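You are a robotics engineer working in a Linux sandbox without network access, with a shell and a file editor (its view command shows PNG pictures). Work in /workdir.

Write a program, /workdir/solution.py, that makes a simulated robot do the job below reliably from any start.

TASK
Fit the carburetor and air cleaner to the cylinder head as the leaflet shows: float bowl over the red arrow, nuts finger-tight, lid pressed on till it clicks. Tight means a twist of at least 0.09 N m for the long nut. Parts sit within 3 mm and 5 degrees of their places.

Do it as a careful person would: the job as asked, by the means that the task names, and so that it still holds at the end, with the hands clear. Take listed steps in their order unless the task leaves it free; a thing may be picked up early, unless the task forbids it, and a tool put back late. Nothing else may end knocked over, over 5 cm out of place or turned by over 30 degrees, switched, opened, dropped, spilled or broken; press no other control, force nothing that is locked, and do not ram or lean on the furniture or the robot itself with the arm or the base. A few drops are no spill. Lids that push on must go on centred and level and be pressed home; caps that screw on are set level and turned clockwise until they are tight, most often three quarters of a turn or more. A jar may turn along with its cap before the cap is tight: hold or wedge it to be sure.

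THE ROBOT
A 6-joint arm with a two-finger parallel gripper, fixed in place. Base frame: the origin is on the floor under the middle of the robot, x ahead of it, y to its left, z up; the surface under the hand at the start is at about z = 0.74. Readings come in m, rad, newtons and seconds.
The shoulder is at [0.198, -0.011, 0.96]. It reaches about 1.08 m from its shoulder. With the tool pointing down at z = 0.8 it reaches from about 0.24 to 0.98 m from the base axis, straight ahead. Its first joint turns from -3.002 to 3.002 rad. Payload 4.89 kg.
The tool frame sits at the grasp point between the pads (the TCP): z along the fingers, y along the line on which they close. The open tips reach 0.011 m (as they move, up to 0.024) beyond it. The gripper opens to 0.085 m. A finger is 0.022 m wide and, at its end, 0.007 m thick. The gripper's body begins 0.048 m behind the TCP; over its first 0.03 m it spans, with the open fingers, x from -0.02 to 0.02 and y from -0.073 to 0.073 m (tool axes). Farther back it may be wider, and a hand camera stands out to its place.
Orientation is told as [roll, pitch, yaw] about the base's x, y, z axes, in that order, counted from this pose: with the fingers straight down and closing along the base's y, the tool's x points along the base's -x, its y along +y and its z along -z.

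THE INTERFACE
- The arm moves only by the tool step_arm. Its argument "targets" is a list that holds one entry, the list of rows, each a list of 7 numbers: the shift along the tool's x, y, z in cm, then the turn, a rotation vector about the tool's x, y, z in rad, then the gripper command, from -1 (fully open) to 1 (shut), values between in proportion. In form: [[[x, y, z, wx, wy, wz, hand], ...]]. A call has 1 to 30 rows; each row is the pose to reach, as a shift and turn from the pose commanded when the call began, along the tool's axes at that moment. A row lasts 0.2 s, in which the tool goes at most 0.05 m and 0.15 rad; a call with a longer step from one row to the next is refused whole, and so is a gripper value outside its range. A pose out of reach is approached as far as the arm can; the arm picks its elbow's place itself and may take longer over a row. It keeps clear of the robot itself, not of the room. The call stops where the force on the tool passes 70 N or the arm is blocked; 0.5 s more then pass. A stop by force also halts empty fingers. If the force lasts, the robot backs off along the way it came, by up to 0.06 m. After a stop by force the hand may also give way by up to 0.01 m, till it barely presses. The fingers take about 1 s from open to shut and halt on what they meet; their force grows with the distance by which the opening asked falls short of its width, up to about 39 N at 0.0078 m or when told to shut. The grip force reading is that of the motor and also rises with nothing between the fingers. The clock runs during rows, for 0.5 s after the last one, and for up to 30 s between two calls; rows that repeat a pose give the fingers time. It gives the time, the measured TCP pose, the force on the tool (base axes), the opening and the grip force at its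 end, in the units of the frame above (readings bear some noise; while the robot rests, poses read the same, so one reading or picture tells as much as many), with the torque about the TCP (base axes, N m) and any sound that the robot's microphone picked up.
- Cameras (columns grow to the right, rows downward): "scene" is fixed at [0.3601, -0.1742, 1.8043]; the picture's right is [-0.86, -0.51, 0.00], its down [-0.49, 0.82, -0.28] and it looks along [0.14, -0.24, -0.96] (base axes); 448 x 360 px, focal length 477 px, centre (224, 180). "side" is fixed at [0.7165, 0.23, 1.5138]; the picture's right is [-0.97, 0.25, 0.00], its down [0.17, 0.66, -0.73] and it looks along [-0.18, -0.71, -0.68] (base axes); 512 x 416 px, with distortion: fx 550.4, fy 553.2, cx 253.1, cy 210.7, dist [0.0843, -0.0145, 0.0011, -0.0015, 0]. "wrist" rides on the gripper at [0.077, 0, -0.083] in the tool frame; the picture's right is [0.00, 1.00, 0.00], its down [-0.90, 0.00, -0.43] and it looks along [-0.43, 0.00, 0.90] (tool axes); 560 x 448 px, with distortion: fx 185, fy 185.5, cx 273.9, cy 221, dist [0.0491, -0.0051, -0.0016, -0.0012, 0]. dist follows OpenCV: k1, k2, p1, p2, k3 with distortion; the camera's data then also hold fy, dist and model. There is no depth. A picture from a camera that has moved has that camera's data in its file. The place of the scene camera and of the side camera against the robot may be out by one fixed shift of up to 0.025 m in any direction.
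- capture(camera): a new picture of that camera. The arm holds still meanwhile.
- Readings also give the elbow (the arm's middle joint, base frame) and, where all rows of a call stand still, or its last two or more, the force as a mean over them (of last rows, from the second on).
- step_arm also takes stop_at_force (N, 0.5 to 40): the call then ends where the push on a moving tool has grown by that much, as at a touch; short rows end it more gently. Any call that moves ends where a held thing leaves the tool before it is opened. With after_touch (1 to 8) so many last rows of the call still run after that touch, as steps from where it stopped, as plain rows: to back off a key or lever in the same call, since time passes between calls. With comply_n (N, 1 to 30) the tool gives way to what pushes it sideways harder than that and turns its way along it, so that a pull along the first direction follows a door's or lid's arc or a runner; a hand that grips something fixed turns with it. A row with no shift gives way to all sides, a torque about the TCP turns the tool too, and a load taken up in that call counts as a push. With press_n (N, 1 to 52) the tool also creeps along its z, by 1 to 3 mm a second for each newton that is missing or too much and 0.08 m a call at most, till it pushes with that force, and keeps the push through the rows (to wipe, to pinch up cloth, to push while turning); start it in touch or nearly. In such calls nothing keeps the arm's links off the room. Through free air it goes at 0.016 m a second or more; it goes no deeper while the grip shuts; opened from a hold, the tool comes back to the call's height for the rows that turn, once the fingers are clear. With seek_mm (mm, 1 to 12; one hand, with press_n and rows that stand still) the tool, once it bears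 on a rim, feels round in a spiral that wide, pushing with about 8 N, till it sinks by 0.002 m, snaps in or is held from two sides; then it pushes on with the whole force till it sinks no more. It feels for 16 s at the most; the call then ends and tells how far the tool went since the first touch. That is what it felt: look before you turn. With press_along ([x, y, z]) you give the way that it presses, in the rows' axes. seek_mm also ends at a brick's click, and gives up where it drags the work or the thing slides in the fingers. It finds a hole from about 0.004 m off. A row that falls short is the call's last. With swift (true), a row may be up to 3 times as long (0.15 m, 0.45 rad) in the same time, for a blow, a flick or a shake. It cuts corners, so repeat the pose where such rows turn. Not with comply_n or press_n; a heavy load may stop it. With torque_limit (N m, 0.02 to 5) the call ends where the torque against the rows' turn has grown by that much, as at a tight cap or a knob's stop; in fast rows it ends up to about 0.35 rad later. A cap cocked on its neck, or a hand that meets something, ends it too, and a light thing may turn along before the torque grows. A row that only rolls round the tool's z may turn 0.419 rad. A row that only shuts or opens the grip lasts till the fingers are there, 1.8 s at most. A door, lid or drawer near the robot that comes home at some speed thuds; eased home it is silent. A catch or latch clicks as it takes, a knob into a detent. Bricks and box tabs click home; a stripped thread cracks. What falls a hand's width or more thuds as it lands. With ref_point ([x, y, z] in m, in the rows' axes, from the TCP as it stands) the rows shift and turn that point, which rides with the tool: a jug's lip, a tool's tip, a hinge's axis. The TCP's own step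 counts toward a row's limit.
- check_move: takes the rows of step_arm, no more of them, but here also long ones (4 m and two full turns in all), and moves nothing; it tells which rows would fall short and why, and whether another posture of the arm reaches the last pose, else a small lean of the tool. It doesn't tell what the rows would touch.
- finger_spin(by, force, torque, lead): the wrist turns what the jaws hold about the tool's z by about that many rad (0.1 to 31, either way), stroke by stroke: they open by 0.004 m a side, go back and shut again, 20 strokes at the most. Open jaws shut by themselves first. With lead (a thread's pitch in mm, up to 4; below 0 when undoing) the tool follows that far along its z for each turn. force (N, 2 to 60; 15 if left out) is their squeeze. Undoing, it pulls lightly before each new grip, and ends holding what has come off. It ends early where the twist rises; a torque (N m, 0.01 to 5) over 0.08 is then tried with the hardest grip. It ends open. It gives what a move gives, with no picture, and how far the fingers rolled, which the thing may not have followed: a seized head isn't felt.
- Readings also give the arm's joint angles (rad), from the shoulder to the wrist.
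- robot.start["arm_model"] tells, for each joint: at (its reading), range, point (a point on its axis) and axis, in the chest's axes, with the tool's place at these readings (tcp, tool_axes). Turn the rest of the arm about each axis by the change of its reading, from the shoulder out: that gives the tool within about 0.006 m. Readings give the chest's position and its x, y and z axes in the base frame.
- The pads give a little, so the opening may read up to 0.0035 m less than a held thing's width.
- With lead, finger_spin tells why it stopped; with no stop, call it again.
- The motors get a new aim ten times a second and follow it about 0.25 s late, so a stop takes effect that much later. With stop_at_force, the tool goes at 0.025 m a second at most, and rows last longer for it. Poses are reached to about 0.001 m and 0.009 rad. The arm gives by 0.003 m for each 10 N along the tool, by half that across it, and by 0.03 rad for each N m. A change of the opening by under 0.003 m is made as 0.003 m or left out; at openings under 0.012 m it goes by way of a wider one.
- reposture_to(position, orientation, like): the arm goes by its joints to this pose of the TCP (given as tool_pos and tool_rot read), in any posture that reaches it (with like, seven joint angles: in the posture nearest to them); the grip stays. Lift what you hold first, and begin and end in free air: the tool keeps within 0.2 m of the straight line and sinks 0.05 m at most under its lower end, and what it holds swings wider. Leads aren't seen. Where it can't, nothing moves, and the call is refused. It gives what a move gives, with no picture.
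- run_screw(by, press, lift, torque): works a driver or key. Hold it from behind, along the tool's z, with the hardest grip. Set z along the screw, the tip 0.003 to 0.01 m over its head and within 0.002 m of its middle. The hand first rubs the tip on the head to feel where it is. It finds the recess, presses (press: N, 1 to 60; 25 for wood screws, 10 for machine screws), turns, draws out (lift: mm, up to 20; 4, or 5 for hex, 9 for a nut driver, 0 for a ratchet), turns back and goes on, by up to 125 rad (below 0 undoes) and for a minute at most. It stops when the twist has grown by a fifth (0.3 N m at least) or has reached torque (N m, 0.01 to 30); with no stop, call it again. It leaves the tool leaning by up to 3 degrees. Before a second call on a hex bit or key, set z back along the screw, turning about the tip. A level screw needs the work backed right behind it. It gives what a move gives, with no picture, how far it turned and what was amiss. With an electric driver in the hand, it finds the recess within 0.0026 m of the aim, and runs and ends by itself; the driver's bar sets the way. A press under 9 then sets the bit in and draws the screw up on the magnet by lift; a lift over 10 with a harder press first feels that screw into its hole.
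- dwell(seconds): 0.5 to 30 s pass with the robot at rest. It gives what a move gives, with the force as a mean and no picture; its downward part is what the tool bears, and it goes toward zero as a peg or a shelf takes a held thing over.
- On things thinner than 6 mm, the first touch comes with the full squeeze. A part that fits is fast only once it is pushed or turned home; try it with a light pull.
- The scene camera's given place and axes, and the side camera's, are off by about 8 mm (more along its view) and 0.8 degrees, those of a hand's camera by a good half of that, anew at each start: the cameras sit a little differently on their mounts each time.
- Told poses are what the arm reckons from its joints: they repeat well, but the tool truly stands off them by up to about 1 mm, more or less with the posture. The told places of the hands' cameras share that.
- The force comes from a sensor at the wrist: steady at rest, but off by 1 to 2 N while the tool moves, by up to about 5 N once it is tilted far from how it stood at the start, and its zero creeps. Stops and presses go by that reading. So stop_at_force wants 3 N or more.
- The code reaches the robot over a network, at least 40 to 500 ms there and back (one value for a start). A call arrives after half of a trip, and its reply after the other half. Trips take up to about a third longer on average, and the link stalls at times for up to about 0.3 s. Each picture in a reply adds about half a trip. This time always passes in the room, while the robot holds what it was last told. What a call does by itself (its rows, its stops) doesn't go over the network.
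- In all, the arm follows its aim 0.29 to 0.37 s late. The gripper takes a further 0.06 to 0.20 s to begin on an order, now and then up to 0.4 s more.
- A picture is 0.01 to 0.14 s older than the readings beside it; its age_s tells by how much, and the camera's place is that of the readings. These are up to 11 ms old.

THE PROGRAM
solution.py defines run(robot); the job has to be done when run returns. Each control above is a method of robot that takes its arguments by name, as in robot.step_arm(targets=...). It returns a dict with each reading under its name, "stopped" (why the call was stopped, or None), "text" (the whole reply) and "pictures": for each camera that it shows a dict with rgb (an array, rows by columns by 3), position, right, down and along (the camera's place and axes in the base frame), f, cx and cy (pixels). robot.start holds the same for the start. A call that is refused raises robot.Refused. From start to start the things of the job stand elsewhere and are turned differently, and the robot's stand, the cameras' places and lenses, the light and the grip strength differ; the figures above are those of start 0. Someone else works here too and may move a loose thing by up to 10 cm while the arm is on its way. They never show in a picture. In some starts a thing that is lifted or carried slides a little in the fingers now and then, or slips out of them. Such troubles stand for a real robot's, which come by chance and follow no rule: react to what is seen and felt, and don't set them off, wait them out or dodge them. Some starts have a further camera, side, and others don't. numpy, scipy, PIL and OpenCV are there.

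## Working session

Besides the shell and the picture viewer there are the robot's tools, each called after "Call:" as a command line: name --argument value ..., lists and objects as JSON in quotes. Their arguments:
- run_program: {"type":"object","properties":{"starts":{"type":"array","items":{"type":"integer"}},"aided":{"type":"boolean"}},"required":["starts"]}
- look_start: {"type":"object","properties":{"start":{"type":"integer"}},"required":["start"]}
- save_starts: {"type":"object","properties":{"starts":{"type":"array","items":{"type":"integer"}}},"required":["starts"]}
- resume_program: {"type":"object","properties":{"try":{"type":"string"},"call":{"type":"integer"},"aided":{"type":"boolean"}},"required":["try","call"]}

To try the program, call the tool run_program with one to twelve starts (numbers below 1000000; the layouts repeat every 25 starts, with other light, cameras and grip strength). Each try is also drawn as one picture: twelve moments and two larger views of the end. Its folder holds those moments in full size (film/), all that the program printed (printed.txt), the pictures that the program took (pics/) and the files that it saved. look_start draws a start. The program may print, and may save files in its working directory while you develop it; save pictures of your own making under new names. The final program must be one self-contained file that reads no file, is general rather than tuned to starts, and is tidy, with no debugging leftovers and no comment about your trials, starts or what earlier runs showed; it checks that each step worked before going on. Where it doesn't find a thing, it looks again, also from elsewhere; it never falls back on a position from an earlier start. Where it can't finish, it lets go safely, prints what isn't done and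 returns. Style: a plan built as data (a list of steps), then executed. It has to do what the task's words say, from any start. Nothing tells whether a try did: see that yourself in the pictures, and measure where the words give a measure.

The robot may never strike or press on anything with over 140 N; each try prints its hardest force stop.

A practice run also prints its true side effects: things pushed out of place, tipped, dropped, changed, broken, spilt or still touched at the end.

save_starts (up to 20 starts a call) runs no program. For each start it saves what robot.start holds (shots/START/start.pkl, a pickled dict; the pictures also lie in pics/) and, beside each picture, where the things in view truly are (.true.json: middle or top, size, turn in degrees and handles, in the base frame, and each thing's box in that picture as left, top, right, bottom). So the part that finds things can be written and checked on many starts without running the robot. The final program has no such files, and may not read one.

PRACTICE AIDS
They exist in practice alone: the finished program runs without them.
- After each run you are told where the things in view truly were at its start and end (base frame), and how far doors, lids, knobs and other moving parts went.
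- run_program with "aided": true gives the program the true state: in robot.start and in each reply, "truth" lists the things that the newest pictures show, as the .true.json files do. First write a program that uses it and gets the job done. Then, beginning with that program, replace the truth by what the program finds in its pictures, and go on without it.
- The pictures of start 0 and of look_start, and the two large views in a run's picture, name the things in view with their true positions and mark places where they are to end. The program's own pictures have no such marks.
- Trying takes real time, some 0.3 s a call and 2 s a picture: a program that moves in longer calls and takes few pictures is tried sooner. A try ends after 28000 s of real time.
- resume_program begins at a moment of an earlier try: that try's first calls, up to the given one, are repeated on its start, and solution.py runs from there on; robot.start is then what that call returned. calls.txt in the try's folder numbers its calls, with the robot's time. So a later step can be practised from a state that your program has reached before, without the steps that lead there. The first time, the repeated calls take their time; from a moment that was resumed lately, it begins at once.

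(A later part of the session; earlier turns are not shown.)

```bash
cd /workdir && wc -l src/*.py && cat src/d_find.py
```

```text
  134 src/a_head.py
  165 src/b_view.py
  338 src/c_model.py
  309 src/d_find.py
  158 src/e_arm.py
  149 src/f_plan.py
  692 src/g_job.py
 1945 total
# ---------------------------------------------------------------- finding and fitting

# How far a guess may be off, along and about x, y and z.
LYING = np.array([0.01, 0.01, 0.0005, 0.002, 0.002, 0.2])
TUMBLED = np.array([0.01, 0.01, 0.0005, 0.002, 0.002, 0.01])
RAISED = np.array([0.01, 0.01, 0.002, 0.01, 0.01, 0.2])
LOOSE = np.array([0.01, 0.01, 0.008, 0.15, 0.15, 0.2])
STACKED = np.array([0.002, 0.002, 0.001, 0.03, 0.03, 0.05])
LEVEL = np.array([0.002, 0.002, 0.0005, 0.002, 0.002, 0.05])
GRIPPED = np.array([0.002, 0.002, 0.0001, 0.001, 0.001, 0.02])
SLIDING = np.array([0.001, 0.0001, 0.001, 0.001, 0.02, 0.005])
SWINGING = np.array([0.001, 0.0001, 0.001, 0.02, 0.06, 0.08])

# How far from the model's edges, in pixels, each round of a fit looks.
NEAR = (4, 3, 2, 1.5, 1.5)
FAR = (12, 12, 8, 6, 4, 3, 2, 1.5)

# Where further fits of a thing that may lie in any way begin, from its middle.
NUDGES = [Pose(0.005 * way[:3], turn(0.14 * way[3:])) for way in (*np.eye(6)[2:5], *-np.eye(6)[2:5])]

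# Where fits of a held thing begin, in the tool's axes.
SLIDES = [Pose.flat(MM * np.array([x, 0, z]), 0) for x, z in product((0, -3, 3, -6, 6, -9, 9), (0, 3, 6, 9))]
SWINGS = [Pose(slide.p, turn(swing)) for slide in SLIDES[::2]
          for swing in (*np.outer((-0.15, 0.15, -0.3, 0.3), Y), Z * -0.1, Z * 0.1)]


def tint(log_colours):
    red, green, blue = np.moveaxis(log_colours, -1, 0)
    return np.stack([(red + green + blue) / 3, red - green, blue - green], -1)


def bench_colour(views, middle, z):
    sheet = Sheet(middle, 0.2, 0.3, 0.004, bearing(middle))
    laid = [sheet.lay(view, z) for view in views]
    return np.median(np.concatenate([tint(colours[sharp > 0]) for colours, sharp in laid]), 0)


def not_bench(views, sheet, z, bench):
    """Marks the cells of the sheet at which most pictures show another colour than the bench's."""
    laid = [sheet.lay(view, z) for view in views]
    return sum(sharpness ** 2 * (np.any(np.abs(tint(colours) - bench) > (0.55, 0.16, 0.16), -1) - 0.6)
               for colours, sharpness in laid) > 0


def colours_at(points, views, bench):
    """The median tint of each point that is in view."""
    seen = np.full((len(views), len(points), 3), np.nan)
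    for row, view in zip(seen, views):
        pixels = view.project(points)
        row[view.sees(pixels)] = (tint(view.sample(view.log, pixels)) - bench)[view.sees(pixels)]
    return np.nanmedian(seen[:, np.isfinite(seen[..., 0]).any(0)], 0) if np.isfinite(seen).any() else seen[0, :0]


def colour_match(model, pose, views, bench):
    """From 0 to 1: how well the pictures show the model's colours on what faces up at this pose."""
    marks, hues = {}, {}
    for surface in model.patches:
        points = surface.points[surface.normals @ pose.R[2] > 0.6]
        points = points[~model.edges.hidden(points, pose.R[2])]
        seen = colours_at(pose(points), views, bench) if len(points) else []
        if len(seen) > 2:
            middle, spread = COLOURS[surface.colour]
            off_hue = np.median(seen, 0)[1:] - hues.setdefault(surface.colour, np.median(seen, 0)[1:])
            marks.setdefault(surface.colour, []).extend(
                1 / (1 + np.sum(((seen - middle) / spread) ** 4, 1) + (np.linalg.norm(off_hue) / 0.1) ** 4))
    return float(np.prod([np.mean(mark) for mark in marks.values()]) ** (1 / len(marks))) if marks else 0.0


def edge_field(views, sheet, z):
    """Edge directions (as doubled angles) on the plane at height z, averaged over the pictures."""
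    total, weight = 0.0, 0.0
    for view in views:
        colours, sharpness = sheet.lay(view, z)
        colours = cv2.GaussianBlur(tint(colours) * np.float32([1, 1.5, 1.5]), (0, 0), 0.7)
        slope = cv2.Sobel(colours, -1, 1, 0, scale=1 / 8) + 1j * cv2.Sobel(colours, -1, 0, 1, scale=1 / 8)
        total = total + sharpness ** 2 * np.sum(slope ** 2, -1) / (np.sum(np.abs(slope) ** 2, -1) + 0.04 ** 2)
        weight = weight + sharpness ** 2
    return total / (weight + 0.02)


def peaks(score, count, apart):
    """The cells (column, row) of the highest local maxima."""
    rows, columns = np.nonzero((score >= cv2.dilate(score, np.ones((apart, apart)))) & (score > 0))
    order = np.argsort(-score[rows, columns])[:count]
    return np.column_stack([columns[order], rows[order]])


def layers(model, lie):
    """The level edges that show from above when the model lies so, in the fullest bands of height."""
    up = lie.R[2]
    points, along, _ = model.edges.seen_from(10 * up)
    keep = np.abs(along @ up) < 0.7
    for aside in (*lie.R[:2], *-lie.R[:2]):
        keep &= ~model.edges.hidden(points, unit(up + 0.4 * aside), 0.0015)
    points, along = lie(points[keep]), along[keep] @ lie.R.T
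    found, total = [], len(points)
    while len(found) < 4 and len(points) > 0.12 * total:
        near = np.abs(points[:, 2] - points[:, 2:]) < 0.004
        band = near[near.sum(1).argmax()]
        found.append((points[band], np.arctan2(along[band, 1], along[band, 0])))
        points, along = points[~band], along[~band]
    return found


def search(model, lie, views, sheet, bench, avoid=(), supports=()):
    """The poses on the sheet at which the model, at the height and tilt of `lie`, is most like the pictures.

    They keep out of all that is in `avoid`, and near to one of the `supports`, if any are given.
    """
    bands = layers(model, lie)
    total = sum(len(points) for points, _ in bands)
    span = max(np.linalg.norm(points[:, :2], axis=1).max() for points, _ in bands) / sheet.step
    half = int(span) + 2
    fields = [edge_field(views, sheet, points[:, 2].mean()) for points, _ in bands]
    planes = [[cv2.GaussianBlur(part.astype(np.float32), (0, 0), 0.7) for part in (field.real, field.imag)]
              for field in fields]
    sweep = np.pi if model.symmetric and abs(lie.R[2, 2]) > 0.999 else 2 * np.pi
    best, best_angle = np.zeros((2,) + fields[0].shape, np.float32)
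    for angle in np.linspace(0, sweep, int(sweep * span / 1.8) + 1, endpoint=False):
        score = 0
        for (points, directions), pair in zip(bands, planes):
            cells = np.round(points @ turn_z(angle).T / sheet.step).astype(int) + half
            for plane, wave in zip(pair, (np.cos, np.sin)):
                kernel = np.zeros((2 * half + 1, 2 * half + 1), np.float32)
                np.add.at(kernel, (cells[:, 1], cells[:, 0]), -wave(2 * (directions + angle)) / total)
                score = score + cv2.filter2D(plane, -1, kernel, borderType=cv2.BORDER_CONSTANT)
        best_angle[score > best] = angle
        best = np.maximum(best, score)
    cells, floor = peaks(best, 2000, 9), lie(model.corners)[:, 2].min()
    if avoid:
        cells = cells[gap(avoid, sheet.point(cells, floor + 0.006)) > 0]
    if supports:
        cells = cells[gap(supports, sheet.point(cells, floor)) < span * sheet.step]
    found = []
    for (column, row), flip in product(cells[:24], (0.0, np.pi)[:2 - model.symmetric]):
        pose = Pose.flat(sheet.point([column, row], 0), sheet.frame.yaw + best_angle[row, column] + flip) @ lie
        found.append((float(best[row, column]) * (0.1 + 0.9 * colour_match(model, pose, views, bench)), pose))
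    return sorted(found, key=lambda entry: -entry[0])[:4]


def nearest_edges(edges, pose, view, reach):
    """For each edge point in view: where the picture shows an edge within `reach` pixels, and how clearly."""
    points, along, outward = edges.seen_from(pose.inverse()(view.camera.p))
    pixels = view.project(pose(points))
    across = unit(view.project(pose(points + along * 1e-4)) - pixels)[:, ::-1] * [1, -1]
    across *= np.where(np.sum(across * (view.project(pose(points + outward * 1e-4)) - pixels), 1) < 0, -1, 1)[:, None]
    offsets = np.arange(-reach - 1, reach + 1.01, 0.5)
    path = pixels[:, None] + across[:, None] * offsets[:, None]
    sideways = across[:, None, ::-1] * [0.7, -0.7]
    profile = sum(view.sample(view.soft, path + k * sideways) for k in (-1, 0, 1)) / 3
    slope = np.linalg.norm(profile[:, 2:] - profile[:, :-2], axis=2)
    before, here, after = slope[:, :-2], slope[:, 1:-1], slope[:, 2:]
    merit = here / (here + 0.1) * ((here >= before) & (here > after)) / (1 + (offsets[2:-2] / reach) ** 2)
    pick = np.arange(len(points)), merit.argmax(1)
    bow = np.minimum(before[pick] - 2 * here[pick] + after[pick], -1e-6)
    shift = offsets[2:-2][pick[1]] + np.clip(0.25 * (before[pick] - after[pick]) / bow, -0.25, 0.25)
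    clarity = (merit[pick] > 0) * here[pick] ** 2 / (here[pick] ** 2 + 0.04 ** 2)
    shown = view.sees(pixels)
    return points[shown], (pixels + across * shift[:, None])[shown], across[shown], clarity[shown]


def fit(edges, guess, views, slack, axes=np.eye(3), reaches=NEAR):
    """Lays the edges on the pictures.  Gives the pose, and the share of the edges that the pictures show there."""
    def posed(x):
        return Pose(guess.p + axes @ x[:3], turn(axes @ x[3:6]) @ guess.R)

    slack = np.r_[slack, 0.3]           # the last unknown is how much blur widens the thing, in pixels
    state, share = np.zeros(7), 0.0
    for reach in reaches:
        found = [(view, *nearest_edges(edges, posed(state), view, reach)) for view in views]
        clarity = np.concatenate([entry[4] for entry in found])
        if len(clarity) < 20:
            return guess, 0.0

        def errors(x):
            pose = posed(x)
            return np.concatenate([np.sum((view.project(pose(points)) - pixels) * across, 1) + x[6]
                                   for view, points, pixels, across, _ in found])

        for _ in range(3):
            error = errors(state)
            slopes = np.column_stack([errors(state + nudge) - error for nudge in 1e-5 * np.eye(7)]) / 1e-5 * slack
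            weight = clarity / (1 + (error / (reach * (0.3 if reach <= 4 else 0.6))) ** 2) ** 2
            state += slack * np.linalg.solve(slopes.T @ (slopes * weight[:, None]) + np.eye(7),
                                             -slopes.T @ (error * weight) - state / slack)
        share = float(np.mean(clarity * (np.abs(errors(state)) < 0.8)))
    return posed(state), share


@dataclass
class Sighting:
    pose: Pose
    like: float                 # from 0 to 1: how much the pictures look like the model there
    weight: float               # grows with the edges that this explains, too


def sighting(model, guess, views, bench, slack, reaches=NEAR):
    pose, share = fit(model.edges, guess, views, slack, reaches=reaches)
    like = share * np.sqrt(colour_match(model, pose, views, bench))
    shown = sum(len(model.edges.seen_from(pose.inverse()(view.camera.p))[0]) for view in views)
    return Sighting(pose, like, like * np.sqrt(shown))


def nut_likeness(pose, views, bench):
    """Glints blur a nut's edges, and any busy pattern has some like them; so it must stand out from an even ground."""
    ground = at_height(pose(NUT.centre), pose(NUT.corners)[:, 2].min())
    around = ground + [radius * heading(angle) for radius, angle in product((0.019, 0.023), np.arange(36) * np.pi / 18)]
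    shares, evens = [], []
    for view in views:
        points, pixels, across, clarity = nearest_edges(NUT.edges, pose, view, 2.5)
        colours = colours_at(around, [view], bench)
        if len(points) > 4 and len(colours) > 9:
            blur = max(0.8, 0.7 * MM * view.focal[0] / view.camera.inverse()(pose.p)[2])
            shares.append(np.mean(clarity * (np.abs(np.sum((view.project(pose(points)) - pixels) * across, 1)) < blur)))
            evens.append(np.mean(np.all(np.abs(colours - np.median(colours, 0)) < (0.35, 0.06, 0.06), 1)))
    return np.mean(shares) * np.mean(evens) * np.sqrt(colour_match(NUT, pose, views, bench)) if shares else 0.0


def by_place(model, sightings):
    """Groups sightings that overlap, each group by weight; the likeliest group first."""
    size, places = np.linalg.norm(model.bulk[0].half), []
    for seen in sorted(sightings, key=lambda seen: -seen.weight):
        middle = seen.pose(model.centre)
        near = [place for place in places if np.linalg.norm(place[0].pose(model.centre) - middle) < size]
        if near:
            near[0].append(seen)
        else:
            places.append([seen])
    return sorted(places, key=lambda place: -place[0].like * place[0].weight)


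def spot(model, lies, views, sheet, bench, slack, avoid=(), supports=(), slanted=()):
    """Sightings of the model on the sheet, in about one of these lies: the best one at each place, the likeliest first.

    Slanted views only help to judge.
    """
    guesses = [entry for lie in lies for entry in search(model, lie, views, sheet, bench, avoid, supports)]
    guesses = [pose for _, pose in sorted(guesses, key=lambda entry: -entry[0])[:min(3 + len(lies), 40)]]
    floors = np.array([lie(model.corners)[:, 2].min() for lie in lies])
    alikes = [ORIGIN] + [alike for alike in model.alikes if slack is LOOSE or alike.tilt < 0.1]
    nudges = NUDGES if slack is LOOSE else []
    found = []
    for count in (3, 1, 0):
        for guess, reaches in product(guesses, (NEAR, FAR) if slack is LOOSE else (NEAR,)):
            seen = sighting(model, guess, [*views, *slanted], bench, slack, reaches)
            afloat = np.abs(floors - seen.pose(model.corners)[:, 2].min()).min()
            trespass = sum(np.mean(piece.distance(seen.pose(model.edges.point)) < -0.003) for piece in avoid)
            trust = np.interp(afloat, [0.002, 0.008], [1, 0.75]) * np.interp(trespass, [0.02, 0.1], [1, 0.6])
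            like = nut_likeness(seen.pose, views, bench) if model is NUT else seen.like
            found.append(Sighting(seen.pose, trust * like, trust * seen.weight))
        places = by_place(model, found)
        leaders = [seen.pose for place, share in zip(places, (count, count // 2)) for seen in place[:share]]
        guesses = [pose @ alike for pose, alike in product(leaders, alikes)]
        for pose, nudge in product(leaders, nudges):
            middle = ORIGIN.shifted(pose(model.centre))
            guesses.append(middle @ nudge @ middle.inverse() @ pose)
    return [place[0] for place in places] or [Sighting(ORIGIN, 0.0, 0.0)]


def traced(edges, pose, view, frame):
    """The edges just where this picture shows them, told in `frame`."""
    points, pixels, across, clarity = nearest_edges(edges, pose, view, 2)
    depth = view.camera.inverse()(pose(points))[:, 2:]
    here, along, outward = ((frame.inverse() @ view.camera)(view.rays(pixels + step) * depth)[clarity > 0.3]
                            for step in (0, across[:, ::-1] * [1, -1], across))
    return Edges.of(here / MM, unit(along - here), unit(outward - here))


def best_fit(edges, guess, offsets, views, slack, margin, axes=np.eye(3)):
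    """The best of the fits that begin at these offsets from the guess.  One that ends far off must win by `margin`."""
    fits = [fit(edges, guess @ offset, views, slack, axes) for offset in offsets]
    return max(fits, key=lambda entry: entry[1] - margin * (not entry[0].near(guess, 0.002, 1.0)))


def followed(edges, before, view):
    """The pose of a held thing that may have slid or swung in the fingers, and the share of its edges shown there."""
    pose, share = fit(edges, before, [view], SLIDING, before.R)
    if share < 0.6:
        pose, share = best_fit(edges, before, SLIDES, [view], SLIDING, 0.2, before.R)
    swung = fit(edges, pose, [view], SWINGING, before.R)
    pose, share = swung if swung[1] > share + 0.09 else (pose, share)
    if share < 0.45:
        swung = best_fit(edges, before, SWINGS, [view], SWINGING, 0.0, before.R)
        pose, share = swung if swung[1] > share + 0.15 else (pose, share)
    return pose, share


def stayed(edges, before, view):
    """The same for a thing too small and shiny to be followed: its share is zero if it has slid."""
    middle = edges.point.mean(0)
    sight, shares = unit(before(middle) - view.camera.p), {True: 0.0, False: 0.0}
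    for slide in SLIDES:
        pose, share = fit(edges, before @ slide, [view], SLIDING, before.R)
        same = bool(np.linalg.norm(np.cross(pose(middle) - before(middle), sight)) < 0.0015)
        shares[same] = max(shares[same], share)
    return before, shares[True] * (shares[False] < shares[True] + 0.1)


def bright_specks(views, sheet, z):
    """Small bright grey spots on an even ground, such as a nut makes from afar, the clearest first."""
    laid = [sheet.lay(view, z) for view in views]
    weight = sum(sharpness ** 2 for _, sharpness in laid)
    shine = sum(tint(colours) @ np.float32([0.5, -1.2, 1.0]) * sharpness ** 2 for colours, sharpness in laid)
    shine = cv2.GaussianBlur(shine / (weight + 1e-6), (0, 0), 1.6)
    ring = cv2.circle(np.zeros((25, 25), np.uint8), (12, 12), 9, 1, 2)
    high, low = cv2.dilate(shine, ring), cv2.erode(shine, ring)
    return sheet.point(peaks((shine - high) / (0.5 + high - low) * weight / (weight + 0.05), 30, 9), z)
```

```bash
cd /workdir && cat dev/t39.py && cat dev/t40.py && cat dev/t33.py && cat dev/build.sh
```

```text
exec(open('/workdir/dev/rv.py').read())
import re
from multiprocessing import Pool
def sights(d):
    for l in open(d+'/dbg.txt'):
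        m=re.search(r'p(\d+)\] spot long nut 3 (FALLEN)? ?\((.*?)\) \[(.*?)\] (\S+) w.*TRUE \((.*?)\)',l)
        if not m: continue
        n=int(m[1]); pose=Pose(np.array(m[3].split(),float)*MM,Rotation.from_euler('xyz',np.array(m[4].split(),float),degrees=True).as_matrix()); T=np.array(m[6].split(),float)*MM
        err=np.linalg.norm(pose(NUT.centre)-T)
        if np.linalg.norm(pose.p)<.1 or .006<err<.02: continue
        yield n,pose,err<=.006,float(m[5])
def state(d):
    fn=f'/workdir/v/st_{d.split("/")[-1]}.pkl'
    if not os.path.exists(fn):
        r=Run(d); j=Replay(r,int(d.split('start')[1])); j.survey()
        for s in PLAN[:6]: j.places[s]=j.goals(s)[0]
        for s in PLAN[6:8]: j.places.pop(s,None)
        pickle.dump(([(b.pose.p,b.pose.R,b.half) for b in j.blocks()],j.foreign.gaps,j.middle),open(fn,'wb'))
    B,g,mid=pickle.load(open(fn,'rb')); f=Region.__new__(Region); f.sheet=Sheet(mid,.6,.9,.004,bearing(mid)); f.gaps=g
    return [Block(Pose(p,R),h) for p,R,h in B],f
def one(d):
    r=Run(d); S=list(sights(d)); out=[]
    base=[nut_likeness(p,[r.view(k) for k in range(n-2,n+1)],r.bench) for n,p,_,_ in S]
    if all(t and b>.5 for (n,p,t,_),b in zip(S,base)): return [(d[-8:],n,t,b,None) for (n,p,t,_),b in zip(S,base)]
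    blocks,foreign=state(d)
    for (n,p,t,_),b in zip(S,base):
        V=[r.view(k) for k in range(n-2,n+1)]
        g=at_height(p(NUT.centre),p(NUT.corners)[:,2].min())
        around=g+[q*heading(a) for q,a in product((.019,.023),np.arange(36)*np.pi/18)]
        per=[]
        for v in V:
            pts,pix,ac,cl=nearest_edges(NUT.edges,p,v,2.5)
            if len(pts)<5: continue
            pm=v.focal[0]*MM/v.camera.inverse()(p.p)[2]
            sh=np.mean(cl*(np.abs(np.sum((v.project(p(pts))-pix)*ac,1))<max(.8,.7*pm)))
            px=v.project(around); ok=v.sees(px); col=tint(v.sample(v.log,px))-r.bench
            ray=around+unit(v.camera.p-around)*np.arange(.005,.08,.006)[:,None,None]
            clear=gap(blocks,ray).min(0)
            inner=NUT.patches[0]; q=inner.points[(inner.normals@p.R.T)@unit(v.camera.p-g)>.3]
            ic=tint(v.sample(v.log,v.project(p(q))))-r.bench
            per.append((sh,pm,ok,col,clear,ic))
        out.append((d[-8:],n,t,b,dict(per=per,cm=colour_match(NUT,p,V,r.bench),gap=float(gap(blocks,p(NUT.centre))),fg=float(foreign.distance(g)),p=p(NUT.centre))))
    return out
if __name__=='__main__':
    with Pool(2) as p: R=sum(p.map(one,sorted(glob.glob('/workdir/runs/05[0-9]*')),1),[])
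    pickle.dump(R,open('/workdir/v/nuts2.pkl','wb')); print(len(R),sum(x[4] is not None for x in R))
import pickle,numpy as np
R=[x for x in pickle.load(open('/workdir/v/nuts2.pkl','rb')) if x[4] and x[4]['per']]
def score(D,margin,inner=0):
    sh,ev,st=[],[],[]
    for s,pm,ok,col,clear,ic in D['per']:
        k=ok&(clear>margin); sh.append(s)
        if k.sum()>9:
            c=col[k]; m=np.median(c,0); ev.append(np.mean(np.all(np.abs(c-m)<(.35,.06,.06),1)))
            st.append(np.mean(np.any(np.abs(ic-m)>(.35,.08,.08),1)))
    e=np.mean(ev) if ev else 0.
    return np.mean(sh)*e*np.sqrt(D['cm'])*(np.mean(st)**inner if st else 1),e,np.mean(st) if st else 0
for name,f in (('plain',lambda D:score(D,-1)),('masked 1mm',lambda D:score(D,.001)),('masked 3mm',lambda D:score(D,.003)),('masked3+inner',lambda D:score(D,.003,1))):
    print(name)
    for close in (1,0):
        X=[(round(float(f(x[4])[0]),2),x[0][-3:],x[1],round(float(f(x[4])[1]),1),round(float(f(x[4])[2]),1),int(x[4]['gap']*1000),x[2]) for x in R if (np.mean([p[1] for p in x[4]['per']])>1.35)==close and x[4]['gap']>0 and x[4]['fg']>0 or (x[2] and (np.mean([p[1] for p in x[4]['per']])>1.35)==close)]
        T=sorted(x[:6] for x in X if x[6]); F=sorted(x[:6] for x in X if not x[6])
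        print('  close' if close else '  wide',len(T),len(F),'T',T[:6],'\n      F',F[-5:])
exec(open('/workdir/dev/rv.py').read())
import re
from multiprocessing import Pool
def one(a):
    d,n=a; r=Run(d); s=int(d.split('start')[1]); j=Replay(r,s); j.survey()
    out=[]
    step=PLAN[7]
    for k in n:
        V=[r.view(q) for q in (k-2,k-1,k)]
        l=[l for l in open(d+'/dbg.txt') if f'p{k}] spot long nut' in l][0]
        mid=np.array(re.search(r'\((.*?)\)',l)[1].split(),float)*MM
        j.places.pop(PLAN[6],None); j.places.pop(PLAN[7],None)
        t=time.time(); R=j.sight(step,V,Sheet(mid,.09,.09,.001))
        out.append(f"{l.strip()[:130]}\n   -> {[((e.pose.p*1000).round(),round(e.like,2)) for e in R[:2]]} {time.time()-t:.0f}s")
    return out
import subprocess
d='/workdir/runs/055_start213'
ks=[int(re.search(r'p(\d+)\]',l)[1]) for l in open(d+'/dbg.txt') if 'spot long nut 3  (' in l]
print(ks)
print('\n'.join(one((d,ks[:6]))))
#!/bin/bash
cd /workdir; if [ "$1" = final ]; then cat src/[a-z]_*.py > solution.py; else cat src/[a-z]_*.py dev/dbg.py "$@" > solution.py; fi; python3 -m py_compile solution.py && wc -l solution.py
```

```bash
cd /workdir && cat src/g_job.py | sed -n 1,360p
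```

```text
# ---------------------------------------------------------------- the plan

@dataclass(eq=False)
class Step:
    model: Model
    seat: float                 # mm over the bench: where its underside comes to rest when set on
    entry: float                # mm: where its underside meets the studs or the lip that guide it
    x: float = 0.0              # mm along the studs
    on_base: bool = False       # guided by the lip of the air cleaner base
    foot: float = -5.0          # mm: in its place, its edges up to this height are hidden, or blend with others
    finish: str = ""            # what is done once it is set on


PLAN = [
    Step(PORT_GASKET, PORT_Z, STUD_TIP_Z),
    Step(INSULATOR, 65.5, STUD_TIP_Z),
    Step(CARB_GASKET, 79.5, STUD_TIP_Z),
    Step(CARBURETOR, 81, STUD_TIP_Z),
    Step(SPACER, 133, STUD_TIP_Z),
    Step(BASE, 137, STUD_TIP_Z),
    Step(NUT, 147.8, STUD_TIP_Z, x=-STUD_X, finish="tighten"),
    Step(NUT, 147.8, STUD_TIP_Z, x=STUD_X, finish="tighten"),
    Step(FILTER, 141, 149, on_base=True, foot=12),
    Step(FOAM, 169, 177, foot=5),
    Step(LID, 142.5, 149, on_base=True, finish="press"),
]
BASE_STEP = PLAN[5]
FLOOR_Z = 141                   # mm: the floor of the base, on which the nuts and the lid end
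HEAD_BODY = slice(1, 4)         # of the head's blocks; a fallen part may lie on its plate or hang on its studs
HOVER = 0.045
LIKE = 0.3                      # a likeness above this shows a thing that is expected there
NUT_TORQUE = 0.16
TRIES = 14
NUT_STANDS = [(0.09, -1.5, 0.4), (0.09, 1.5, 0.4), (0.09, 0, 0.4)]        # views: distance, swing, slant
FALLEN_STANDS = [(0.14, -1.3, 0.4), (0.14, 1.3, 0.4), (0.14, 0, 0)]
ACROSS = np.arange(-0.54, 0.55, 0.18)
SWEEPS = [[(0.68, 1.0, ACROSS, 0.0), (0.46, 0.98, ACROSS[::-1], 0.0)],          # rows of views over the whole bench
          [(0.4, 1.0, ACROSS, -1.2), (0.66, 1.04, ACROSS[::-1], 1.2)]]
FEELING = 0.9 * MM * np.array([(0, 0), (0, 0), (1, 0), (-1, 0), (0, 1), (0, -1), (1, 1), (-1, -1), (1, -1), (-1, 1),
                               (2, 0), (-2, 0), (0, 2), (0, -2)]) @ [X, Y]      # offsets tried where a part catches
MISFITS = [Pose(MM * np.array([x, y, z]), turn([roll, pitch, 0])) for x, y, z, roll, pitch in
           [(x, y, 0, 0, 0) for x, y in product((0, -5, 5, -10, 10), (0, -5, 5))]
           + [(0, 0, 4, roll, pitch) for roll, pitch in ((0.16, 0), (-0.16, 0), (0, 0.07), (0, -0.07))]
           + [(0, 0, z, 0, 0) for z in (4, 8, 12, 16)]]
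NUT_MISFITS = [NUT_LYING @ Pose.flat(UP * z * MM, yaw) @ end @ NUT_LYING.inverse()
               for z, yaw, end in product((0, 3, 6), (0, -0.35, 0.35), (ORIGIN, NUT_ON_HEAD))]


@dataclass
class Hold:
    """A part in the fingers."""
    step: Step
    grasp: Grasp
    pads: Pose                  # in the tool frame: where the pads met the part; it goes along if the part slides
    part: Pose                  # in the frame `pads`
    outline: Edges              # in the frame `pads`: what the hand camera saw of the part when it was gripped

    @property
    def pose(self):
        return self.pads @ self.part


# ---------------------------------------------------------------- the job

class Job:
    def __init__(self, robot):
        self.hand = Hand(robot)
        scene = robot.start["pictures"]["scene"]
        along = np.array(scene["along"])
        self.middle = scene["position"] + along * (BENCH_Z - scene["position"][2]) / along[2]
        self.z = BENCH_Z
        self.bench = None       # its colour
        self.head = None
        self.base = None        # the air cleaner base's pose under the nuts
        self.fixed = []         # blocks of what stays in place
        self.leaflet = []       # those of them that are the leaflet
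        self.places = {}        # step: where its part was last seen
        self.stands = {}        # step: its part's place on the gasket stand
        self.fallen = set()     # steps whose parts may not lie right side up
        self.done = []
        self.hold = None
        self.tried = []         # tool poses at which the fingers did not get their part
        self.area = None        # the part of the bench that the job's things stood on
        self.foreign = None     # where other things stand, and all that is far from the area

    # ---- moving

    def blocks(self, without=None):
        return self.fixed + [piece.at(pose) for step, pose in self.places.items() if step is not without
                             for piece in step.model.bulk]

    def room(self, tool, opening, blocks, rise=HOVER, approach=UP):
        """The least clearance on the way down to this pose; none if it is out of reach."""
        if not (reachable(tool) and reachable(tool.shifted(approach * rise))):
            return 0.0
        least = np.inf
        for shift in np.outer((0, 0.025, 0.05, 0.075, 0.1), approach):
            if least > 0:
                least = min(least, clearance(tool.shifted(shift), opening, blocks, self.z + 0.006))
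        return least

    def travel(self, goal, opening=None):
        hand = self.hand
        step = self.hold and self.hold.step
        blocks, points = self.blocks(step), self.hold.pose(step.model.points) if step else None
        widest = max(hand.opening, opening or 0)
        stops = route(hand.pose, goal, lambda tool: clearance(tool, widest, blocks, self.z, points))
        for stop in stops:
            if not hand.pose.near(stop, 0.002, 0.02):
                hand.move(stop)
            hand.asked = opening or hand.asked

    def view(self, point, distance, swing=0.0, slant=0.0):
        blocks = self.blocks()
        for tool in viewpoints(point, distance, swing, slant):
            headroom = 0.016 if self.foreign.distance(tool.p) > 0.08 else 0.065
            if (reachable(tool, 0.805) and clearance(tool, FULL_OPENING, blocks, self.z) > 0.012
                    and lowest(finger_balls(FULL_OPENING), tool) > self.z + headroom):
                with suppress(NoWay):
                    self.travel(tool, FULL_OPENING)
                    return self.hand.look()
        raise Trouble("there is no place to look from")

    # ---- looking

    def sweep(self, radius, z, offsets, swing=0.0):
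        """Pictures from a row of places across the bench."""
        ahead, views = bearing(self.middle), []
        for offset in offsets:
            tool = Pose(turn_z(ahead) @ [radius, offset, z], tool_axes(ahead + swing))
            if reachable(tool, 0.805) and clearance(tool, FULL_OPENING, self.blocks(), self.z) > 0.012:
                with suppress(NoWay):
                    self.travel(tool, FULL_OPENING)
                    views.append(self.hand.look())
        return views

    def whole_bench(self):
        return Sheet(self.middle + heading(bearing(self.middle)) * 0.04, 0.42, 0.7, 0.002, bearing(self.middle))

    def survey(self):
        """Calibrates the hand camera, and finds the head, the leaflet and the parts."""
        hand, ahead = self.hand, bearing(self.middle)
        radius = np.clip(np.hypot(*self.middle[:2]), 0.6, 0.72)
        views = self.sweep(radius, 1.04, (-0.36, -0.18, 0, 0.18, 0.36))
        focus = heading(ahead) * (radius - 0.1) + UP * BENCH_Z
        for swing, lean, height in ((1.45, 0, 0.3), (0, -0.5, 0.34), (-1.45, 0, 0.3), (0, 0.3, 0.3)):
            axes = tool_axes(ahead + swing, lean)
            sight = axes @ [-np.sin(0.3), 0, np.cos(0.3)]
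            place = focus + sight * height / sight[2] - axes @ CAMERA_IN_TOOL
            self.travel(Pose(at_height(place, max(place[2], 0.97)), axes))
            views.append(hand.look())
        hand.fix, self.z = calibrate(views[1:4] + views[5:], focus + heading(ahead) * 0.1)
        for view in views:
            view.correct(hand.fix)
        self.bench = bench_colour(views[:5], self.middle, self.z)
        sheet, level = self.whole_bench(), ORIGIN.shifted(UP * self.z)
        head = spot(HEAD, [level], views, sheet, self.bench, LYING)[0]
        if head.like < LIKE / 2:
            others = self.sweep(radius - 0.15, 1.04, (0.4, 0.13, -0.13, -0.4), 0.8)
            head = spot(HEAD, [level], others, sheet, self.bench, LYING)[0]
        if head.like < LIKE / 2:
            raise Trouble("the cylinder head was not found")
        self.head, self.fixed = head.pose, [piece.at(head.pose) for piece in HEAD.bulk]
        for score, pose in search(LEAFLET, level, views, sheet, self.bench):
            behind_head = pose.R[:, 1] @ heading(ahead) > 0 and pose.inverse()(self.head.p)[1] < -0.08
            if score > 0.4 and behind_head and not self.leaflet:
                self.leaflet = [piece.at(pose) for piece in LEAFLET.bulk]
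        self.fixed += self.leaflet
        self.note_places([step for step in PLAN if step.model is not NUT], views)
        self.stands = {step: pose for step, pose in self.places.items() if pose.p[2] > self.z + 0.008}
        self.fixed += [STAND.at(pose) for pose in self.stands.values()]
        self.chart(views)
        self.note_places([step for step in PLAN if step.model is NUT], views)
        close = [self.view(self.head(UP * STUD_TIP_Z * MM), 0.14, swing) for swing in (-1.4, 1.4, 0)]
        head = sighting(HEAD, self.head, close, self.bench, LYING)
        if head.like < LIKE:
            raise Trouble("the cylinder head could not be measured")
        self.head = head.pose

    def note_places(self, steps, views):
        for step in steps:
            for guess in self.locate(step, views)[:1]:
                self.places[step] = guess

    def chart(self, views):
        """Maps the area of the job's things, and what else stands on the bench that is larger than a nut."""
        sheet = Sheet(self.middle, 0.6, 0.9, 0.004, bearing(self.middle))
        points = sheet.point(sheet.cells, self.z + 0.005)
        hull = cv2.convexHull(sheet.cell([pose.p for pose in (self.head, *self.places.values())]))
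        self.area = Region(sheet, cv2.fillConvexPoly(np.zeros(points.shape[:2], np.uint8), hull, 1) > 0)
        others = not_bench(views, sheet, self.z, self.bench) & (gap(self.blocks(), points) > 0.03)
        _, labels, sizes, _ = cv2.connectedComponentsWithStats(np.uint8(others))
        others &= sizes[labels, cv2.CC_STAT_AREA] > 30
        self.foreign = Region(sheet, others | (self.area.distance(points) > 0.42))

    def sight(self, step, views, sheet, heights=(), props=(0.4,), slanted=()):
        """Sightings of the step's part on the sheet: on the bench, its stand, or things of these heights."""
        model = step.model
        if step in self.fallen:
            lies = [lie.shifted(UP * self.z) for lie in model.lies(props)]
            lies += [lie.shifted(UP * z) for lie in model.lies(props[1::2]) for z in heights
                     if model is NUT or abs(lie.R[2, 2]) > 0.87]
            slack, avoid = LOOSE, self.leaflet + self.fixed[HEAD_BODY]
        else:
            lies, slack, avoid = [ORIGIN.shifted(UP * self.z)], LYING, self.fixed[:len(HEAD.bulk)]
        lies += [ORIGIN.shifted(UP * (self.z + model.rest))] * bool(model.rest)
        avoid = [OutOfReach, *([self.foreign, *self.blocks(step)] if model is NUT else avoid)]
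        supports = [BENCH.at(ORIGIN.shifted(UP * self.z)), *self.blocks(step)]
        return spot(model, lies, views, sheet, self.bench, slack, avoid, supports, slanted)

    def locate(self, step, views):
        """Where on the bench the step's part may be, as well as pictures from afar can tell, the likeliest first."""
        if step.model is NUT:
            specks = bright_specks(views, self.whole_bench(), self.z + 0.009)
            specks = specks[gap([OutOfReach, self.foreign, *self.blocks(step)], specks) > 0.008]
            return [Pose.flat(at_height(speck, self.z), 0) for speck in specks[:3]]
        return [seen.pose for seen in self.sight(step, views, self.whole_bench())[:2] if seen.like > LIKE / 2]

    def look_at(self, step):
        """Looks closely at a part that should lie right side up where it was seen, and notes its pose."""
        model, middle = step.model, at_height(self.places[step](step.model.centre), self.z)
        stands = NUT_STANDS if model is NUT else [(0.15, 1.3)] * (not model.symmetric) + [(0.15, 0)]
        seen = self.sight(step, [self.view(middle, *stand) for stand in stands], Sheet(middle, 0.09, 0.09, 0.001))[0]
        if seen.like > model.like:
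            self.places[step] = seen.pose
        return seen.like > model.like

    def supports(self, step, point, radius):
        """The heights of what the step's part may have come to lie on, within this radius of a point."""
        tops = [piece.points()[:, 2].max() for piece in self.blocks(step)
                if piece.half[:2].min() > 0.012 and piece.distance(at_height(point, piece.pose.p[2])) < radius]
        if np.hypot(*(point - self.head.p)[:2]) < 0.04:         # it may hang on the studs
            tops += [self.seat(step, z).p[2] for z in np.arange(STUD_TIP_Z, step.seat, -13)]
        return {round(z / 0.003) * 0.003 for z in tops if z < self.z + 0.2}

    def look_round(self, step, guess, radius):
        """Looks for the step's part round this pose, however it may lie.  Gives its likeness and its pose."""
        model, small = step.model, step.model is NUT
        self.places[step] = guess
        middle, pitch = guess(model.centre), 0.001 if small else 0.002
        over_head = np.hypot(*(middle - self.head.p)[:2]) < 0.04
        point = at_height(middle, self.seat(step).p[2] if over_head else self.z)
        wide = [self.view(point, 0.17 if small else 0.23, swing) for swing in (-1.3, 1.3, 0)]
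        seen = self.sight(step, wide, Sheet(middle, radius, radius, pitch), self.supports(step, middle, 0.1))[0]
        if seen.like < 0.6 * model.like_fallen:
            return 0.0, guess
        self.places[step], middle = seen.pose, seen.pose(model.centre)
        close = [self.view(middle, *stand) for stand in (NUT_STANDS if small else FALLEN_STANDS)]
        views, slanted = (close, []) if small else (wide + close[2:], close[:2])
        heights = self.supports(step, middle, 0.02)
        seen = self.sight(step, views, Sheet(middle, 0.08, 0.08, pitch), heights, (0.22, 0.45, 0.7), slanted)[0]
        pose = seen.pose
        if (abs(pose.R[2, 0]) < 0.25) if small else (pose.tilt < 0.08):
            z = min({self.z, self.z + model.rest, *heights}, key=lambda z: abs(z - pose(model.corners)[:, 2].min()))
            level = Pose.flat(at_height(pose(model.centre), z), pose.yaw) @ model.resting(np.eye(3))
            pose = fit(model.edges, level, views, LYING if z == self.z else RAISED)[0]
        return seen.like, pose

    def find(self, step):
        """Looks where the part was last seen, then round about, then all over the bench."""
        if step.model is NUT:           # it mostly falls on its side, as it lay at first
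            self.fallen.discard(step)
        with suppress(Trouble):
            if step in self.places and step not in self.fallen and self.look_at(step):
                return
        self.fallen.add(step)
        like, pose = 0.0, None
        for radius, guess in self.guesses(step):
            with suppress(Trouble):
                like, pose = max((like, pose), self.look_round(step, guess, radius), key=lambda entry: entry[0])
            if like > step.model.like_sure:
                break
        if like < step.model.like_fallen:
            raise Lost("it was not found")
        self.places[step] = pose

    def guesses(self, step):
        """Poses round which to look for the step's part, each with how far round."""
        if step in self.places:
            yield 0.17 if step.model is NUT else 0.21, self.places[step]
        for rows in SWEEPS:
            for guess in self.locate(step, [view for row in rows for view in self.sweep(*row)]):
                yield 0.09, guess

    def measure_hold(self):
        """Looks whether the part has slid in the fingers, and gives its pose in the tool frame."""
        hold, hand = self.hold, self.hand
        view = hand.look()
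        before = hand.pose @ hold.pads
        pads, share = (stayed if hold.step.model is NUT else followed)(hold.outline, before, view)
        if share < 0.3 or not hand.gripping:
            raise Trouble("it is not seen where it was gripped")
        hold.pads = hand.pose.inverse() @ pads
        return hold.pose

    # ---- choosing

    def seat(self, step, z=None):
        frame = Pose.flat(at_height(self.base.p, self.head.p[2]), self.base.yaw) if step.on_base else self.head
        return frame @ Pose.flat(MM * np.array([step.x, 0, z or step.seat]), 0)

    def goals(self, step):
        """The poses in which the part is in its place."""
        if step.model is NUT:
            turns = [Pose.flat((0, 0, 0), yaw) for yaw in np.arange(24) * np.pi / 12]
            return [self.seat(step) @ turned @ NUT_LYING.inverse() for turned in turns]
        return [self.seat(step), self.seat(step) @ HALF_TURN][:1 + step.model.symmetric]

    def release_pose(self, step, goal, held):
        """As low as the hand can bring the part, before its fingers meet the stack or its palm the studs."""
        tool = goal @ held.inverse()
        stack = self.head.p[2] + MM * (FLOOR_Z if step.finish else step.seat)
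        return tool.shifted(UP * max(0, stack + 0.0007 - lowest(finger_balls(self.hand.opening), tool),
                                     self.head.p[2] + MM * (STUD_TIP_Z - 30) - tool.p[2]))

    def room_to_set(self, step, goal, held, opening, blocks):
        tool = self.release_pose(step, goal, held)
        rise = (goal @ held.inverse()).p[2] + MM * (self.clear_height(step) - step.seat) - tool.p[2]
        return self.room(tool.shifted(UP * 0.002), opening, blocks, rise)

    def best_goal(self, step, held, opening):
        """The cost and the pose of the best way to set on a part that is held like this, or None."""
        blocks, found = self.blocks(step), []
        for goal in self.goals(step):
            tool = self.release_pose(step, goal, held)
            if (lean_of(tool) < (1.3 if step.model is NUT else 0.56)
                    and self.room_to_set(step, goal, held, opening, blocks) > 0.001):
                found.append((0.4 * lean_of(tool) ** 2 + strain(tool), goal))
        return min(found, key=lambda entry: entry[0], default=None)

    def clear_height(self, step):
        """In mm: the height at which the part's underside passes over all that is on the head."""
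        tops = [self.places[other](other.model.points)[:, 2].max() for other in self.done]
        return max([STUD_TIP_Z] + [(top - self.head.p[2]) / MM for top in tops]) + 12

    def choose(self, step, pose, options, must_fit=False):
        """The best of these grasps on the part at this pose: one that can set it on, else one that can move it."""
        blocks, best = self.blocks(step), (np.inf, None)
        for grasp in options:
            if grasp.cost > best[0]:
                break
            if must_fit and not grasp.fits:
                continue
            tool = pose @ grasp.tool
            room = self.room(tool, grasp.opening, blocks, HOVER, pose.R @ grasp.approach)
            if room > (0.012 if must_fit else 0.001):
                goal = grasp.fits and self.best_goal(step, grasp.tool.inverse(), grasp.opening)
                if goal or not must_fit:
                    cost = (grasp.cost + (goal[0] if goal else 2.0) + strain(tool) + 150 * max(0, 0.005 - room)
                            + sum(tool.near(other, 0.003, 0.05) for other in self.tried))
                    best = min(best, (cost, replace(grasp, fits=bool(goal), cost=cost)), key=lambda entry: entry[0])
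        return best[1]

    def grasp_for(self, step, pose):
        """The best grasp on the step's part at this pose, or None."""
        floor = self.z + 0.0006
        for far in (False, True) if pose.tilt < 0.08 else ():
            grasp = self.choose(step, pose, grasps(step.model, floor - pose.p[2], far))
            if grasp:
                return grasp
```

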